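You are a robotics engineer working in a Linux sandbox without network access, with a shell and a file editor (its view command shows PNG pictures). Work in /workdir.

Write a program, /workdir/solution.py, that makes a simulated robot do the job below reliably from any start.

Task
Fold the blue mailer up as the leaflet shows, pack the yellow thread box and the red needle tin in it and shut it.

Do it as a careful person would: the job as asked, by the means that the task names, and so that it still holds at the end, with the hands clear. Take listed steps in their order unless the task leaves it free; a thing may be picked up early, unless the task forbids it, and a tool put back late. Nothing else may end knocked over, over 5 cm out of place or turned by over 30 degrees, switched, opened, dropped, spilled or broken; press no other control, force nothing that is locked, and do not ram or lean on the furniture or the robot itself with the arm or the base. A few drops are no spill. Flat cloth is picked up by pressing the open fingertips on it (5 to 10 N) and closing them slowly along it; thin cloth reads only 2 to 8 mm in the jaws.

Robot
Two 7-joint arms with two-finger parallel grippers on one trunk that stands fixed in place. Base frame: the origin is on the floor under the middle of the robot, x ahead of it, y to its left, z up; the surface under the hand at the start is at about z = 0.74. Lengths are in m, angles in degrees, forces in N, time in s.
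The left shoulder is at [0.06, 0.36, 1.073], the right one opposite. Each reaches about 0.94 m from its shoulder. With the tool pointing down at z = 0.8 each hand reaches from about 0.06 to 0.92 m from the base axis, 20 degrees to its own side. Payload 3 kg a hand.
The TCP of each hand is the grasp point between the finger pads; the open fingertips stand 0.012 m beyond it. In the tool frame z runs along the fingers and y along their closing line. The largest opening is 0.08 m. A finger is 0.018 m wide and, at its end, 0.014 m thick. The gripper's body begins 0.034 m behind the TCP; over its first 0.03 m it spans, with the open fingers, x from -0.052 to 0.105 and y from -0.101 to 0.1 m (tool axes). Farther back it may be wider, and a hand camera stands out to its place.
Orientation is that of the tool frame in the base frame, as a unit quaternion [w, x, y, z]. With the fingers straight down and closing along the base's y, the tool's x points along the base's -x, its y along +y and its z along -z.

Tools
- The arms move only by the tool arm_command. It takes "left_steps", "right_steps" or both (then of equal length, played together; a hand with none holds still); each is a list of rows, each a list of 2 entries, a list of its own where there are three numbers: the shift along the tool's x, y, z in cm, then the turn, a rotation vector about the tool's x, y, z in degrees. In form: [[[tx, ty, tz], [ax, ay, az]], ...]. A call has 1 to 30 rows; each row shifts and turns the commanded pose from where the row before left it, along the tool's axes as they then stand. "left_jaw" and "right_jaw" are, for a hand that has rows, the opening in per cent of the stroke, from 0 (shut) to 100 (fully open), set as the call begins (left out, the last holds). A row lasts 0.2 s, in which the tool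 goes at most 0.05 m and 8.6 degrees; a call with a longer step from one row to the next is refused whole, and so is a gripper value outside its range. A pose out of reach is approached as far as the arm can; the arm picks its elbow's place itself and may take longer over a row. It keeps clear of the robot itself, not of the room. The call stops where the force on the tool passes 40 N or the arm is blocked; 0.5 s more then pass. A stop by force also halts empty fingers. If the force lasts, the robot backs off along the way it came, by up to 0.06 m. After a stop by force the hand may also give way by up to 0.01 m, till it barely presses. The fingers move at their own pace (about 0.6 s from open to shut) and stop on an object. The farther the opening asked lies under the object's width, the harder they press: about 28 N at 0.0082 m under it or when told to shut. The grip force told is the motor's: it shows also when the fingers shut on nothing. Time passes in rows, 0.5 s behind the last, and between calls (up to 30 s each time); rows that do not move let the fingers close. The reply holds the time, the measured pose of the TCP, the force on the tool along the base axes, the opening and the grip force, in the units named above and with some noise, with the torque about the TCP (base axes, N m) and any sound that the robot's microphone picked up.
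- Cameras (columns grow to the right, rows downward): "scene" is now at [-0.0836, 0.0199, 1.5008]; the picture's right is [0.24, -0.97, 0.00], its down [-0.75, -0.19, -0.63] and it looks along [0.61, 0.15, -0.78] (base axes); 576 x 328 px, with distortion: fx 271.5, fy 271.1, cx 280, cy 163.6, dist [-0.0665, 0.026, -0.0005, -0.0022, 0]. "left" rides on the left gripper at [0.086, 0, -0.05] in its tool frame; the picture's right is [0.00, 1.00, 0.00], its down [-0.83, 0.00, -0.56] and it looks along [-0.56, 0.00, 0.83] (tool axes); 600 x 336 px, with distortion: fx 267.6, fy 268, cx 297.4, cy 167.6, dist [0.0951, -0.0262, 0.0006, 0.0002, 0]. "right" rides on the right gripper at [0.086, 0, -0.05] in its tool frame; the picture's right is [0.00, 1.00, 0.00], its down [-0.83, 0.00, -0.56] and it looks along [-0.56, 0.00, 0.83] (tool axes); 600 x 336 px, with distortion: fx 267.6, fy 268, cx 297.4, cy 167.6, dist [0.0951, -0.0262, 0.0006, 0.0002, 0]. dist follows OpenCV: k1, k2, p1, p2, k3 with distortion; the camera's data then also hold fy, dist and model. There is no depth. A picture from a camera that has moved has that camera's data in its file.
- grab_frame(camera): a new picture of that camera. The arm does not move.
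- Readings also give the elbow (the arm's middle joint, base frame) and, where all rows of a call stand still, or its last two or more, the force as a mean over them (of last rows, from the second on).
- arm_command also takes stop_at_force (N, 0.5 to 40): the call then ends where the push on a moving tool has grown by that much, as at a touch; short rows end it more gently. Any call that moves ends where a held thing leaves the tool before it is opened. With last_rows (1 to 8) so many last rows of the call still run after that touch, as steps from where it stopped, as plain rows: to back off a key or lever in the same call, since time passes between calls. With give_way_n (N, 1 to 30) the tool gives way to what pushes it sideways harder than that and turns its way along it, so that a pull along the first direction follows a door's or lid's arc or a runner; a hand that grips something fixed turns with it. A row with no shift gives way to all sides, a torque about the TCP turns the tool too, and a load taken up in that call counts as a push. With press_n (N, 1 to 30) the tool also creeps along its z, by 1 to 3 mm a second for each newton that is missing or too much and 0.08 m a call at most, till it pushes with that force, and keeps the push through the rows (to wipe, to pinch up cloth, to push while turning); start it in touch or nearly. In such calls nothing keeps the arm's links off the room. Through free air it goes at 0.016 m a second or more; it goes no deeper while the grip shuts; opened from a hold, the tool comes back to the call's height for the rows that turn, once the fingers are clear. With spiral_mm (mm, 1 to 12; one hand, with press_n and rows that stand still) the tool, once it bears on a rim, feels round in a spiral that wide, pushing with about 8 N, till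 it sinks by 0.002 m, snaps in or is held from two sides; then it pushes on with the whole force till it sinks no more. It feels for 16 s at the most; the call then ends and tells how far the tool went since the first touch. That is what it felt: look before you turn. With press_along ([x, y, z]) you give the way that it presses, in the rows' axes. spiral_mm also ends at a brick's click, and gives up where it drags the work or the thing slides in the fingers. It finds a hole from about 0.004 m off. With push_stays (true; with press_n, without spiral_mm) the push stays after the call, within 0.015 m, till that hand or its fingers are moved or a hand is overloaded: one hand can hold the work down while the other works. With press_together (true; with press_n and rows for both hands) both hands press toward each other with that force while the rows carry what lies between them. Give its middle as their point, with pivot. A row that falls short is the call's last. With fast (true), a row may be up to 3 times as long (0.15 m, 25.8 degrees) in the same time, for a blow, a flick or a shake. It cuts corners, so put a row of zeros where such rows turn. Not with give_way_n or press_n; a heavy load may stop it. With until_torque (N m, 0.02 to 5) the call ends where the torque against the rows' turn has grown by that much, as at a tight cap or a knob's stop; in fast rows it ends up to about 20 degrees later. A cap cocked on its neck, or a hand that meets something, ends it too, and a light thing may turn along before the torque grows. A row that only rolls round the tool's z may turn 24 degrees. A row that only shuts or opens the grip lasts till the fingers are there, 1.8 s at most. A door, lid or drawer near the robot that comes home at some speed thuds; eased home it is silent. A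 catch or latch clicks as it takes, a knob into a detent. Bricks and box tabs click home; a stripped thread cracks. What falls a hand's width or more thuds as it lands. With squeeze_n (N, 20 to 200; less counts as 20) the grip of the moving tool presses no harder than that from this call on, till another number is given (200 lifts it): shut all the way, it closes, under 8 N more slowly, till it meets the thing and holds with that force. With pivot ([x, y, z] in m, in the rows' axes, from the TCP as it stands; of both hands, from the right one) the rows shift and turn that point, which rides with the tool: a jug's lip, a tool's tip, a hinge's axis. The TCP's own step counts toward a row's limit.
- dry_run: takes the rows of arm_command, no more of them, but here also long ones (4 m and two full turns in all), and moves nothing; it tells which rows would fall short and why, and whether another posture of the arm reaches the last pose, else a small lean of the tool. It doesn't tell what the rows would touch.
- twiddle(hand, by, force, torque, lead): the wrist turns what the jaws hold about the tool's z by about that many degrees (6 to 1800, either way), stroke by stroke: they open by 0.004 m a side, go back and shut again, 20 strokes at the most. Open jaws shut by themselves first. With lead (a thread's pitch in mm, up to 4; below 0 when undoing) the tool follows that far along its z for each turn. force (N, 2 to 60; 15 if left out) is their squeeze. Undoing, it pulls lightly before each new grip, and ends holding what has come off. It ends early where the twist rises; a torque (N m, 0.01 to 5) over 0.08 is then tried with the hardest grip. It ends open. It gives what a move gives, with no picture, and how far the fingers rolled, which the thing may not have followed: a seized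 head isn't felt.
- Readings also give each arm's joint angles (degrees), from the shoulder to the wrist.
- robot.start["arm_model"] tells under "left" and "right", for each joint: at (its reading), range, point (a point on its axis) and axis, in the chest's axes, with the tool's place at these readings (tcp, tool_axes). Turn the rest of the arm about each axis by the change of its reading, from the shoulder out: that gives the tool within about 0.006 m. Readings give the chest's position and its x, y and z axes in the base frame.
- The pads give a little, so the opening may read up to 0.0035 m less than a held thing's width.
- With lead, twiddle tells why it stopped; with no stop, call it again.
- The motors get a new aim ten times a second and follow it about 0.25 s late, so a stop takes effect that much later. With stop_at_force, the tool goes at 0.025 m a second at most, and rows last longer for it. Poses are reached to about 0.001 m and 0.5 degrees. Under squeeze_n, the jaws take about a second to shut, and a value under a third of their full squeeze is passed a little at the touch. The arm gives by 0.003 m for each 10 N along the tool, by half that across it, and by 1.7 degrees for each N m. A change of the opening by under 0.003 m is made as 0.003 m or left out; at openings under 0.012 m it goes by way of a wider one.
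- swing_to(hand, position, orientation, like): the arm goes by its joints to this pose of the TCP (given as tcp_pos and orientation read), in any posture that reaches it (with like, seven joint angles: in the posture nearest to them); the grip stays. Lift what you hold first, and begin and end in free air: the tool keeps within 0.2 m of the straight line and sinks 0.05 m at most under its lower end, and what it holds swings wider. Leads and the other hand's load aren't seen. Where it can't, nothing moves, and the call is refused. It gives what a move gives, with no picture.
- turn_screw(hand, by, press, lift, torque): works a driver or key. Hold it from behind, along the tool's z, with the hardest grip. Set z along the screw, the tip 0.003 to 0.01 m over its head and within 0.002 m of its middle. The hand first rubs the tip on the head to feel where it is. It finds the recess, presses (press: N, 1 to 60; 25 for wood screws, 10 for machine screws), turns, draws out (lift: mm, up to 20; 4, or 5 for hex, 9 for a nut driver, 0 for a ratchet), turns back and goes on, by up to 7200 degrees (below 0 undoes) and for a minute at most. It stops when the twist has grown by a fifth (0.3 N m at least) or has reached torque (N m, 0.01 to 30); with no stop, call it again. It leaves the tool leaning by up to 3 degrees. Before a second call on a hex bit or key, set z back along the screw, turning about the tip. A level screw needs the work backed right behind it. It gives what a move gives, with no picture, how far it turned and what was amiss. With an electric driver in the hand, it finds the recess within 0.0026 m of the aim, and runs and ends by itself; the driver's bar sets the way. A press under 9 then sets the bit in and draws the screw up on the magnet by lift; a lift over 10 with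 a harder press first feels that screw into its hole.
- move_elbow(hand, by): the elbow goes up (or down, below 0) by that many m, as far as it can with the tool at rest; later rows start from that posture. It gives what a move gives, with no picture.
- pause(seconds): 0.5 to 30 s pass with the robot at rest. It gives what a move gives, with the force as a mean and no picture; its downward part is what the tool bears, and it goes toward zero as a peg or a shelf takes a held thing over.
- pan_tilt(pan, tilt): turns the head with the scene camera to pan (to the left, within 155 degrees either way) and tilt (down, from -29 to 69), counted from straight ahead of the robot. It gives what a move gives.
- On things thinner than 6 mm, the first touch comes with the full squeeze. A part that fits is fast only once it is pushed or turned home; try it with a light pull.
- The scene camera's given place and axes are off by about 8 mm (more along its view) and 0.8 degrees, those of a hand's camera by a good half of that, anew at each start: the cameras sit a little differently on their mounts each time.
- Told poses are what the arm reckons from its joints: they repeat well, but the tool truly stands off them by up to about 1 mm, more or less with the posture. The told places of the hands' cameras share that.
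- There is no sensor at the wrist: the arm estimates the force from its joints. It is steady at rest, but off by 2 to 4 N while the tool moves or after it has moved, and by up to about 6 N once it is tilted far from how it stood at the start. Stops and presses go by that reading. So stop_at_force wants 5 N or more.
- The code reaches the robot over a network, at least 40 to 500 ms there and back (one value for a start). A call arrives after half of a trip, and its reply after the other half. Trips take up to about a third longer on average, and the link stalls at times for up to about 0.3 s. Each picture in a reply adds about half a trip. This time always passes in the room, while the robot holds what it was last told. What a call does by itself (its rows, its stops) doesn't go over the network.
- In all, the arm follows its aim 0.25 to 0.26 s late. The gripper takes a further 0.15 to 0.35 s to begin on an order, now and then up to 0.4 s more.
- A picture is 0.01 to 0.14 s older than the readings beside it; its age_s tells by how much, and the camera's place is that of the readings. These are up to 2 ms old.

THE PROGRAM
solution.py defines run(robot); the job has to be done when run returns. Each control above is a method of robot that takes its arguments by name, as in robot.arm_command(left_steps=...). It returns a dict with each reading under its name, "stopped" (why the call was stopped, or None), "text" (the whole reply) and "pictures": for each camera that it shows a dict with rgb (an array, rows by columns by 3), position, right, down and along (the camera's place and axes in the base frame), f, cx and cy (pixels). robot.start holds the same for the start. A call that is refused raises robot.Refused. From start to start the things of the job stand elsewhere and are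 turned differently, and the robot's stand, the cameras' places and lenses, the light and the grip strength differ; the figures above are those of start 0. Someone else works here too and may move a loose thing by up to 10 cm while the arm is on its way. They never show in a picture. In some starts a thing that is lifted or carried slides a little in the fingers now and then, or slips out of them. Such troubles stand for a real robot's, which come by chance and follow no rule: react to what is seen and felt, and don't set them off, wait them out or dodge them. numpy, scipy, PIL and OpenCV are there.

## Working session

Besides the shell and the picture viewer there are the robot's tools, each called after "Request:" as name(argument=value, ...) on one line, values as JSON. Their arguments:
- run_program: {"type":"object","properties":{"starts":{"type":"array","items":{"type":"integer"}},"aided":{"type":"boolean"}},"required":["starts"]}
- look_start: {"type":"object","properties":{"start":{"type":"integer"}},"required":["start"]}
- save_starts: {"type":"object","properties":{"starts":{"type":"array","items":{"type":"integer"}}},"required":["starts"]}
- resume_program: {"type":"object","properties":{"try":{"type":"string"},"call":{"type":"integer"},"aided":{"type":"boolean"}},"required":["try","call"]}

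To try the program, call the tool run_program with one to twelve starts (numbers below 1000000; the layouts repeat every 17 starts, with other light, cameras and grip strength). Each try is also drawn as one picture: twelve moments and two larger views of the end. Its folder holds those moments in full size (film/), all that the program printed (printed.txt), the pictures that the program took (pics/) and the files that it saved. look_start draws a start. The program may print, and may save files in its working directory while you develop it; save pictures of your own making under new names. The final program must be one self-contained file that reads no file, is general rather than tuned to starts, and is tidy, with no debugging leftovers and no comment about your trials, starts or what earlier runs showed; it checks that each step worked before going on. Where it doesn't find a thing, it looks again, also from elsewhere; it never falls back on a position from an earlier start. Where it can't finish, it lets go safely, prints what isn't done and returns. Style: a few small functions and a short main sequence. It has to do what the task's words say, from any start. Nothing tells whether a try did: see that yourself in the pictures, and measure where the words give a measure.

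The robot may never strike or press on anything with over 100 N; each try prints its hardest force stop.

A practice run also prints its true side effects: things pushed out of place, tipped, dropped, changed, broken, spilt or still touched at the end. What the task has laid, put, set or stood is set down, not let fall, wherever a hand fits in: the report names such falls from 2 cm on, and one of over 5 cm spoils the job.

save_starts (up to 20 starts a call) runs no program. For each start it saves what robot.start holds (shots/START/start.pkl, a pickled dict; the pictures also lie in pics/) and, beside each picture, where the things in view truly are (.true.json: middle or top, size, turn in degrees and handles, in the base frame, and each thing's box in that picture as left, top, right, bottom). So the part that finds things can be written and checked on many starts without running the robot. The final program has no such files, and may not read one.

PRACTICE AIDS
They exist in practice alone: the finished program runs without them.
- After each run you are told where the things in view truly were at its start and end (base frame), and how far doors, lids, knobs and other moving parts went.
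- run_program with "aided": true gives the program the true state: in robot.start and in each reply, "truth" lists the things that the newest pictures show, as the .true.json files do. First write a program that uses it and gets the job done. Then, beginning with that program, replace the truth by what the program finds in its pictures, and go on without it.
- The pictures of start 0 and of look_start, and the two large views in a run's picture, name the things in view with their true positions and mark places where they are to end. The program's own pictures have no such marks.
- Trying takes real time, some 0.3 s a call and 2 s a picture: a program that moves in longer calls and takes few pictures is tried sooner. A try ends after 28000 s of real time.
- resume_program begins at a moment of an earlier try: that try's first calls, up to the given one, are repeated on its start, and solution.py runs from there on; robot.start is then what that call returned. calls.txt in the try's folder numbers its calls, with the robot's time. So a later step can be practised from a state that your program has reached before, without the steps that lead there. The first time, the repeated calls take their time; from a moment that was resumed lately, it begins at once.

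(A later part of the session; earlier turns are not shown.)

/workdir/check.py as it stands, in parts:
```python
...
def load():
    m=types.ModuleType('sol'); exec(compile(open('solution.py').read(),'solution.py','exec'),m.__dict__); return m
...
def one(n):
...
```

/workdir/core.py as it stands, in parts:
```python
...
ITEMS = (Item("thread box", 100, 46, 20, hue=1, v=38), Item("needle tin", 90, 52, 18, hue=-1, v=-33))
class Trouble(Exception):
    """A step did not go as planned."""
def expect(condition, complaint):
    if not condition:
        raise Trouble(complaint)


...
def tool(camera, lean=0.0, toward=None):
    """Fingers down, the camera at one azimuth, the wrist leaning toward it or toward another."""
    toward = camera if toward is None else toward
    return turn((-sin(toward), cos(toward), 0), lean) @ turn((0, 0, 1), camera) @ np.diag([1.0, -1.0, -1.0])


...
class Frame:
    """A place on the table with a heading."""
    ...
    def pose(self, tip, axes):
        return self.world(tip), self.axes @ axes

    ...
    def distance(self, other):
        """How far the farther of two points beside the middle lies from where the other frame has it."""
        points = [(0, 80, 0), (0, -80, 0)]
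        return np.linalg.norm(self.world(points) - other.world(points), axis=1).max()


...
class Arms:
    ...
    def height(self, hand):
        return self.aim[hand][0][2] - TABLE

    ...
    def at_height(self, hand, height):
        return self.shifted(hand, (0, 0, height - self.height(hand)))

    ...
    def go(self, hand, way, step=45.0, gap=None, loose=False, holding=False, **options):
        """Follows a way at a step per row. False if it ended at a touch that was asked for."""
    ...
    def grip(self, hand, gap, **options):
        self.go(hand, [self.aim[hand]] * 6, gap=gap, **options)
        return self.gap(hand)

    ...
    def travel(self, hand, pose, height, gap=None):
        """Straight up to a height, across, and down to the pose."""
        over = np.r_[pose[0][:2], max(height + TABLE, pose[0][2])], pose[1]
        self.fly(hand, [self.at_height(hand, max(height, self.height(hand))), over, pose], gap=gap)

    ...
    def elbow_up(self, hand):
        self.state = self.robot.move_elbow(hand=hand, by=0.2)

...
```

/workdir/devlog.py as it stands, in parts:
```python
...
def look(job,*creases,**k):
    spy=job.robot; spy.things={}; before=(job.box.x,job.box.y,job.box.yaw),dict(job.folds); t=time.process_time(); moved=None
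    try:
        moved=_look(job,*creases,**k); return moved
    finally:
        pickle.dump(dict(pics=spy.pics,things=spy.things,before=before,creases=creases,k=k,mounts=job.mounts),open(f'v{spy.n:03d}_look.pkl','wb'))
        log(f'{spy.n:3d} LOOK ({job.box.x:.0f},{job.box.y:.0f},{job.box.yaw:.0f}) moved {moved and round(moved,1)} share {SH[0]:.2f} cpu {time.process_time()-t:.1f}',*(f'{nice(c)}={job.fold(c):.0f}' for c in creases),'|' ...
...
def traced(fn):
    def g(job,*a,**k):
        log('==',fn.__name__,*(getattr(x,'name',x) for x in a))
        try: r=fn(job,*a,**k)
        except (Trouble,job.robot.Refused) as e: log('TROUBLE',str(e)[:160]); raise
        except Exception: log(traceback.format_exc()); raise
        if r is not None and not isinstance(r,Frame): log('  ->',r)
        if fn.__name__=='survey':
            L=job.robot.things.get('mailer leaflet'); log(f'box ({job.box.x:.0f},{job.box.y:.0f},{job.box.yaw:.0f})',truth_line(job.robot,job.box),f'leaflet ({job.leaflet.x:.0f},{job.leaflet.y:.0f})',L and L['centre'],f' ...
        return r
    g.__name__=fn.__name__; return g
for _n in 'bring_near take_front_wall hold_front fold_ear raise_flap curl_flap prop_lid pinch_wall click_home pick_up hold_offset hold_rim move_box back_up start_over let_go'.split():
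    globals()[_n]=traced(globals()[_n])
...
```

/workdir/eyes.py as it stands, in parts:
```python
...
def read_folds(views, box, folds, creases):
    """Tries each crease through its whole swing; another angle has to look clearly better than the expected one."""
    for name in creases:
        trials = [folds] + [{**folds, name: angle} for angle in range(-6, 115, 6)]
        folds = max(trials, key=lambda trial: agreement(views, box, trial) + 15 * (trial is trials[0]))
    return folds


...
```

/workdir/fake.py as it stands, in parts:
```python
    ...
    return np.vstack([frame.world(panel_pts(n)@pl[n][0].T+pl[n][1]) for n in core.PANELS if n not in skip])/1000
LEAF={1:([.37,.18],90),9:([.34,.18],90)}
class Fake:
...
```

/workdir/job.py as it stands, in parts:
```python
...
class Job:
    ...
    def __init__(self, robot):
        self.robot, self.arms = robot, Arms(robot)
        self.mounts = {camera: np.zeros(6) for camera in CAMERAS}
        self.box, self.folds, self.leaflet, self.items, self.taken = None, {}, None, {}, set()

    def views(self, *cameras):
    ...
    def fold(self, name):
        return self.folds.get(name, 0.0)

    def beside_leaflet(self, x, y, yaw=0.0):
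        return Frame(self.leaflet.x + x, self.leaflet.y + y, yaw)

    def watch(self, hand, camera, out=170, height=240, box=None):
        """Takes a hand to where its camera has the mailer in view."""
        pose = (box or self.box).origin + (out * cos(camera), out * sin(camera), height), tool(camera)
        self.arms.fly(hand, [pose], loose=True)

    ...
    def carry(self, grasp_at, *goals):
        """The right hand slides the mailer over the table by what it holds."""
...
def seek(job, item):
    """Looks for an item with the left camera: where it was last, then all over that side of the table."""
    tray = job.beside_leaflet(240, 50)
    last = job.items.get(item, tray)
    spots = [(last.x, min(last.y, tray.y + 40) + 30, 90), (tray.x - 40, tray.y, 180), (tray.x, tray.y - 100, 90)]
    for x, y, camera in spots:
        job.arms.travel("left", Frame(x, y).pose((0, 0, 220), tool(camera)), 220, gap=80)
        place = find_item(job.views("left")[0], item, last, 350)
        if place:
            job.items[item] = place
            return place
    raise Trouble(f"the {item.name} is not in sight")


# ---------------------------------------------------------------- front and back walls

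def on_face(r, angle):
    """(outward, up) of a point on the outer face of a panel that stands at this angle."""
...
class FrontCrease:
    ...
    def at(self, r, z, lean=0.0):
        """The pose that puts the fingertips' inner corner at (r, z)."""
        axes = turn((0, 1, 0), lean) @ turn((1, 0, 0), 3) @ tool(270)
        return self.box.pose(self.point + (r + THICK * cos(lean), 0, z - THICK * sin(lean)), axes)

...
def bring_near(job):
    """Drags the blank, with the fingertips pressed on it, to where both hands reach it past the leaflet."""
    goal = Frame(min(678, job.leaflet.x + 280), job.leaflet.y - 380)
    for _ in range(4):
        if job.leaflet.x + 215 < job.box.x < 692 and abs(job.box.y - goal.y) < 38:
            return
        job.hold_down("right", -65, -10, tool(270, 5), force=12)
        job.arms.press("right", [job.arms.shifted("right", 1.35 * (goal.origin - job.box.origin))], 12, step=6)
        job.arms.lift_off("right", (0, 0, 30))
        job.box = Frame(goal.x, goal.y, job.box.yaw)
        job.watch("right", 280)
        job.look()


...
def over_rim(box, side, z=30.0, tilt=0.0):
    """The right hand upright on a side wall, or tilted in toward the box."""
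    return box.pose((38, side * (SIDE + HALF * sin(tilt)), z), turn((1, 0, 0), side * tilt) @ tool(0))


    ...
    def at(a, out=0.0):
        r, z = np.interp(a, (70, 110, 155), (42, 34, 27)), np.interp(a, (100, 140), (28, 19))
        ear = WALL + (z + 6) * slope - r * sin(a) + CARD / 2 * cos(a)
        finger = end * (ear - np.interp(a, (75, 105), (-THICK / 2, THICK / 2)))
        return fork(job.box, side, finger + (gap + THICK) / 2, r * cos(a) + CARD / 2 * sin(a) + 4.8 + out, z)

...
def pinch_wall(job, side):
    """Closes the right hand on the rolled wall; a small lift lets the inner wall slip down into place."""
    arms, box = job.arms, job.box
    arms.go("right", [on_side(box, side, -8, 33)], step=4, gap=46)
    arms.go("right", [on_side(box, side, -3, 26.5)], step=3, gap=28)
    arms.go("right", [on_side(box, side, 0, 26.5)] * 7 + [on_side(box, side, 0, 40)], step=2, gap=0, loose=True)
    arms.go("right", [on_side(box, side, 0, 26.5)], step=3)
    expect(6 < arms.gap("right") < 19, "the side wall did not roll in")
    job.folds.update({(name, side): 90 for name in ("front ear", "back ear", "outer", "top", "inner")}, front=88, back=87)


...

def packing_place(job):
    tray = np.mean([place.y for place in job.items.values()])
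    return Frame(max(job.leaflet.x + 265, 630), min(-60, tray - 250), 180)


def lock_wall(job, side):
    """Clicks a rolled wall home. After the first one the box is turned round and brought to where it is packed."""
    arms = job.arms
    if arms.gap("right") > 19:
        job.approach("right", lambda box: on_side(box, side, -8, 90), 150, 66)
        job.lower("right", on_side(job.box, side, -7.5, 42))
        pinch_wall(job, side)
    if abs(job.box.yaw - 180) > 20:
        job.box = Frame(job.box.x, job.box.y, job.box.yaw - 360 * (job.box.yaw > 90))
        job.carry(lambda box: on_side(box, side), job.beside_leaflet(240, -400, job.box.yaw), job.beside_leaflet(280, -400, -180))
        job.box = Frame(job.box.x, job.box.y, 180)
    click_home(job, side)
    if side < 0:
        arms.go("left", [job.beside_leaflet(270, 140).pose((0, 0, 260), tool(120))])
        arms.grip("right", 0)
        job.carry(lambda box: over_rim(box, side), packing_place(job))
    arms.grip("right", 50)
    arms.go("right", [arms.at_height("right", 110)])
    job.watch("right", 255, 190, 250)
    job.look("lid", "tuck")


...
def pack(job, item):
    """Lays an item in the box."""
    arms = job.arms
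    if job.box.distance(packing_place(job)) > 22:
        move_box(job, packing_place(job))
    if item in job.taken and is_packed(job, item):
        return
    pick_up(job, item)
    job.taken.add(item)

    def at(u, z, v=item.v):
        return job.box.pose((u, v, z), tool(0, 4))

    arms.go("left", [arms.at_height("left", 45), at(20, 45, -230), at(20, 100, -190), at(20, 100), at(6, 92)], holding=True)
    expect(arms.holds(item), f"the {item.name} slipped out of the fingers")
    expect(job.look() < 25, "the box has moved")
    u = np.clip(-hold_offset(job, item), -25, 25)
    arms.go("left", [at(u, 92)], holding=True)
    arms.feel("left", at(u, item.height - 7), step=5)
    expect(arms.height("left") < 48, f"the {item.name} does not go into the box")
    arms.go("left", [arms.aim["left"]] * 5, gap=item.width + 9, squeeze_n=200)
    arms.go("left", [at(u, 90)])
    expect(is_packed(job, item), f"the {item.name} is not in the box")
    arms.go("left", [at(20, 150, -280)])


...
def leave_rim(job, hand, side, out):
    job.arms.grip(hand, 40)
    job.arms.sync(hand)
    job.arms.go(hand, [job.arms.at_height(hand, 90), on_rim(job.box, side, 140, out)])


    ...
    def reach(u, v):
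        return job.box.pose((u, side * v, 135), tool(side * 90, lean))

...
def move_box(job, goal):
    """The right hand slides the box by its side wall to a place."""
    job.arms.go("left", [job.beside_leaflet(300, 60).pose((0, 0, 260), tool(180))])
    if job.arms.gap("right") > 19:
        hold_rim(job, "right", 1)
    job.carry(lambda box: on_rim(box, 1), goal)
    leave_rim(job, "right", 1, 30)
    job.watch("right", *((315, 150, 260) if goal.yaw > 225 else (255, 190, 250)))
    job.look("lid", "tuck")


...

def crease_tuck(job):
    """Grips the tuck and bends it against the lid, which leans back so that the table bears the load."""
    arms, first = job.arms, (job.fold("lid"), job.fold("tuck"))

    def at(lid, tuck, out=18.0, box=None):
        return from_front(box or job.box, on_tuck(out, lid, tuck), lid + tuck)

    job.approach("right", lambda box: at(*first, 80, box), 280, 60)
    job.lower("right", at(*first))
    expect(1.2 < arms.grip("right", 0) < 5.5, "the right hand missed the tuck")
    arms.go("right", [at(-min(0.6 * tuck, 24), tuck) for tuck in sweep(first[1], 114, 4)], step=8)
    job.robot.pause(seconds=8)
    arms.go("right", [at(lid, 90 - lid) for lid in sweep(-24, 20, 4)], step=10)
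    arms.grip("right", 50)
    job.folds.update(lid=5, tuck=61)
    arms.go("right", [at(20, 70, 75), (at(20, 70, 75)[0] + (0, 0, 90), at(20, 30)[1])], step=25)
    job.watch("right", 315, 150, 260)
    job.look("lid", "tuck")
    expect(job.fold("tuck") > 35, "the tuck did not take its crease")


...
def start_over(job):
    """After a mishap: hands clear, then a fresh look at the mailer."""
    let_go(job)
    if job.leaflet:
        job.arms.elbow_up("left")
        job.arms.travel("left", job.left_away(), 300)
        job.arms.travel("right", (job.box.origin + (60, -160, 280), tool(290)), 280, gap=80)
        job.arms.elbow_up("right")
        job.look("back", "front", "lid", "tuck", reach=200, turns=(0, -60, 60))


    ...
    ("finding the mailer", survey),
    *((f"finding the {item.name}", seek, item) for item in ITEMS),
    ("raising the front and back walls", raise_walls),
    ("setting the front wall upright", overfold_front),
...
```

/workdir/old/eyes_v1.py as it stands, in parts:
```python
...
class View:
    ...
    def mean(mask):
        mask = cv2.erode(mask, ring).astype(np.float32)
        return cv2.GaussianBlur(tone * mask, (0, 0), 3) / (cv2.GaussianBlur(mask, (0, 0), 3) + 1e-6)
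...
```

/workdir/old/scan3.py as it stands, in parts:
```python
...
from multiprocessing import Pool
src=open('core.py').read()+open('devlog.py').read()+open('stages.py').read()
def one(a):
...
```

```bash
cd /workdir && python - <<'E'
e=open('eyes.py').read()
e=e.replace('''    """Tries each crease through its whole swing; another angle has to look clearly better than the expected one."""
    for name in creases:
        trials = [folds] + [{**folds, name: angle} for angle in range(-6, 115, 6)]''','''    """Tries each angle that a crease can rest at; another one has to look clearly better than the expected one."""
    for name in creases:
        trials = [folds] + [{**folds, name: angle} for angle in range(-6, 75 if name == "tuck" else 100, 6)]''')
open('eyes.py','w').write(e)
j=open('job.py').read()
j=j.replace('''front=88, back=87)''','''front=89, back=89)''')
j=j.replace('''    goal = Frame(min(678, job.leaflet.x + 280), job.leaflet.y - 380)
    for _ in range(4):
        if job.leaflet.x + 215 < job.box.x < 692 and abs(job.box.y - goal.y) < 38:
            return''','''    goal = Frame(min(672, job.leaflet.x + 275), job.leaflet.y - 392)
    for _ in range(4):
        if job.leaflet.x + 215 < job.box.x < goal.x + 22 and abs(job.box.y - goal.y) < 32:
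            return''')
j=j.replace('''to where both hands reach it past the leaflet."""''','''clear of the far edge and into both hands' reach."""''')
j=j.replace('''def packing_place(job):
    tray = np.mean([place.y for place in job.items.values()])
    return Frame(max(job.leaflet.x + 265, 630), min(-60, tray - 250), 180)
''','''def working_place(job, packing=True):
    """Where the box stands, its front toward the robot, to be packed or to have its second wall rolled."""
    x, y = (250, 0) if packing else (265, -60)
    return Frame(max(job.leaflet.x + x, 630), min(y, job.tray.y - 250), 180)
''')
j=j.replace('''    if side < 0:
        arms.go("left", [job.beside_leaflet(270, 140).pose((0, 0, 260), tool(120))])
        arms.grip("right", 0)
        job.carry(lambda box: over_rim(box, side), packing_place(job))
    arms.grip("right", 50)
    arms.go("right", [arms.at_height("right", 110)])
    job.watch("right", 255, 190, 250)
    job.look("lid", "tuck")
''','''    arms.go("left", [job.beside_leaflet(270, 140).pose((0, 0, 260), tool(120))])
    arms.grip("right", 0)
    job.carry(lambda box: over_rim(box, side), working_place(job, packing=side > 0))
    arms.grip("right", 50)
    arms.go("right", [arms.at_height("right", 110)])
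    job.watch("right", 258, 220, 260)
    job.look()
''')
j=j.replace('''    """Clicks a rolled wall home. After the first one the box is turned round and brought to where it is packed."""''','''    """Clicks a rolled wall home, the first one after a half turn of the box, and slides the box on for the next step."""''')
j=j.replace('''    if job.box.distance(packing_place(job)) > 22:
        move_box(job, packing_place(job))
''','''    if job.box.distance(working_place(job)) > 25:
        move_box(job, working_place(job))
        job.watch("right", 258, 220, 260)
        job.look()
''')
j=j.replace('''    leave_rim(job, "right", 1, 30)
    job.watch("right", *((315, 150, 260) if goal.yaw > 225 else (255, 190, 250)))
    job.look("lid", "tuck")
''','''    leave_rim(job, "right", 1, 30)
''')
j=j.replace('''def crease_tuck(job):
    """Grips the tuck and bends it against the lid, which leans back so that the table bears the load."""
    arms, first = job.arms, (job.fold("lid"), job.fold("tuck"))
''','''def look_at_lid(job):
    """Reads the tuck and the lid from high up over a front corner of the box."""
    job.arms.go("right", [job.arms.at_height("right", max(280, job.arms.height("right")))], gap=80)
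    job.watch("right", 228, 150, 345)
    job.look("tuck", "lid")
    return job.fold("lid"), job.fold("tuck")


def crease_tuck(job):
    """Grips the tuck and bends it against the lid, which leans back so that the table bears the load."""
    arms, first = job.arms, look_at_lid(job)
    expect(first[0] < 25, "the lid does not stand open")
    if first[1] > 48:
        return
''')
j=j.replace('''at(*first, 80, box), 280, 60)''','''at(*first, 80, box), 280, 80)''')
j=j.replace('''    job.watch("right", 315, 150, 260)
    job.look("lid", "tuck")
    expect(job.fold("tuck") > 35, "the tuck did not take its crease")''','''    expect(look_at_lid(job)[1] > 48, "the tuck did not take its crease")''')
j=j.replace('''        job.arms.travel("right", (job.box.origin + (60, -160, 280), tool(290)), 280, gap=80)
        job.arms.elbow_up("right")
        job.look("back", "front", "lid", "tuck", reach=200, turns=(0, -60, 60))''','''        job.watch("right", 262, 220, 280)
        job.arms.elbow_up("right")
        job.look(*(["lid"] if job.fold(("inner", -1)) else ["back", "front"]), reach=200, turns=(0, -60, 60))''')
j=j.replace('''        if place:
            job.items[item] = place
            return place
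    raise Trouble(f"the {item.name} is not in sight")
''','''        if place:
            job.items[item] = place
            return place
    raise Trouble(f"the {item.name} is not in sight")


def find_items(job):
    job.tray = Frame(*np.mean([seek(job, item).origin[:2] for item in ITEMS], axis=0))
''')
j=j.replace('''    *((f"finding the {item.name}", seek, item) for item in ITEMS),
''','''    ("finding the things to pack", find_items),
''')
j=j.replace('''    tray = job.beside_leaflet(240, 50)
    last = job.items.get(item, tray)''','''    tray = job.tray or job.beside_leaflet(240, 50)
    last = job.items.get(item, tray)''')
j=j.replace('''        self.box, self.folds, self.leaflet, self.items, self.taken = None, {}, None, {}, set()
''','''        self.box = self.leaflet = self.tray = None
        self.folds, self.items, self.taken = {}, {}, set()
''')
open('job.py','w').write(j)
d=open('devlog.py').read()
d=d.replace("hold_rim move_box back_up","hold_rim seek move_box back_up").replace("*(getattr(x,'name',x) for x in a))","*(getattr(x,'name',x) for x in a if not isinstance(x,Frame)))")
open('devlog.py','w').write(d)
E
cat core.py eyes.py job.py > solution.py; python check.py 0 1 2 3 4 5 7 10 12 13 recover | cut -c1-300;  python check.py 12 13 7 all | grep "^pack\|^lock_wall1 " | sed 's/ [LR]\(err\|lim\|tab\)=[^ ]*//g' | cut -c1-250
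```

```text
survey       Lj4=36(s10,n1)[262,-257,281]
raise_walls/take_front_wall hands=9(s10,n4)[183,-349,56] [335,-439,43]
raise_walls  Rj4=35(s12,n1)[411,-444,44]
overfold_front hands=14(s0,n1)[230,-175,12] [265,-330,57]
roll_wall1/curl_flap Rleaf=19(s4,n2)[222,-236,87]
pack-1/pick_up Lleaf=12(s1,n1)[176,79,23]
time 571.7999999999997
lock_wall1   Lj4=92(s13,n0)[269,73,298] Lleaf=100(s7,n0)[269,73,298] hands=218(s13,n0)[269,73,298] [227,-280,41] Rj4=102(s12,n0)[211,-272,41] Rleaf=68(s13,n0)[212,-264,41]
pack1/pick_up Lj4=94(s13,n0)[256,38,25] Lleaf=100(s7,n0)[277,120,263] hands=257(s13,n0)[256,67,231] [204,-384,272]
pack1        Lj4=54(s7,n0)[307,-272,24] Lleaf=49(s7,n0)[307,-272,24] hands=71(s12,n0)[249,-215,103] [204,-393,272]
pack1/is_packed Lj4=58(s7,n0)[307,-272,161] Lleaf=100(s7,n0)[307,-272,131] hands=46(s12,n0)[249,-215,161] [204,-393,272]
pack-1/pick_up Lj4=108(s13,n0)[226,123,23] Lleaf=34(s12,n0)[198,72,23] hands=273(s13,n0)[229,110,231] [204,-384,272]
pack-1       Lj4=77(s7,n0)[307,-201,22] Lleaf=50(s12,n0)[198,72,56] hands=110(s13,n0)[237,-109,161] [204,-384,272]
pack-1/is_packed Lj4=79(s7,n0)[297,-217,161] Lleaf=100(s7,n0)[307,-201,131] hands=80(s13,n0)[239,-152,161] [204,-384,272]
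```

```bash
cd /workdir && sed -i 's/LEAF={1:(\[.37,.18\],90)/LEAF={1:([.333,.17],90)/' fake.py
cat core.py eyes.py job.py devlog.py > solution.py
```

```text
(no output)
```

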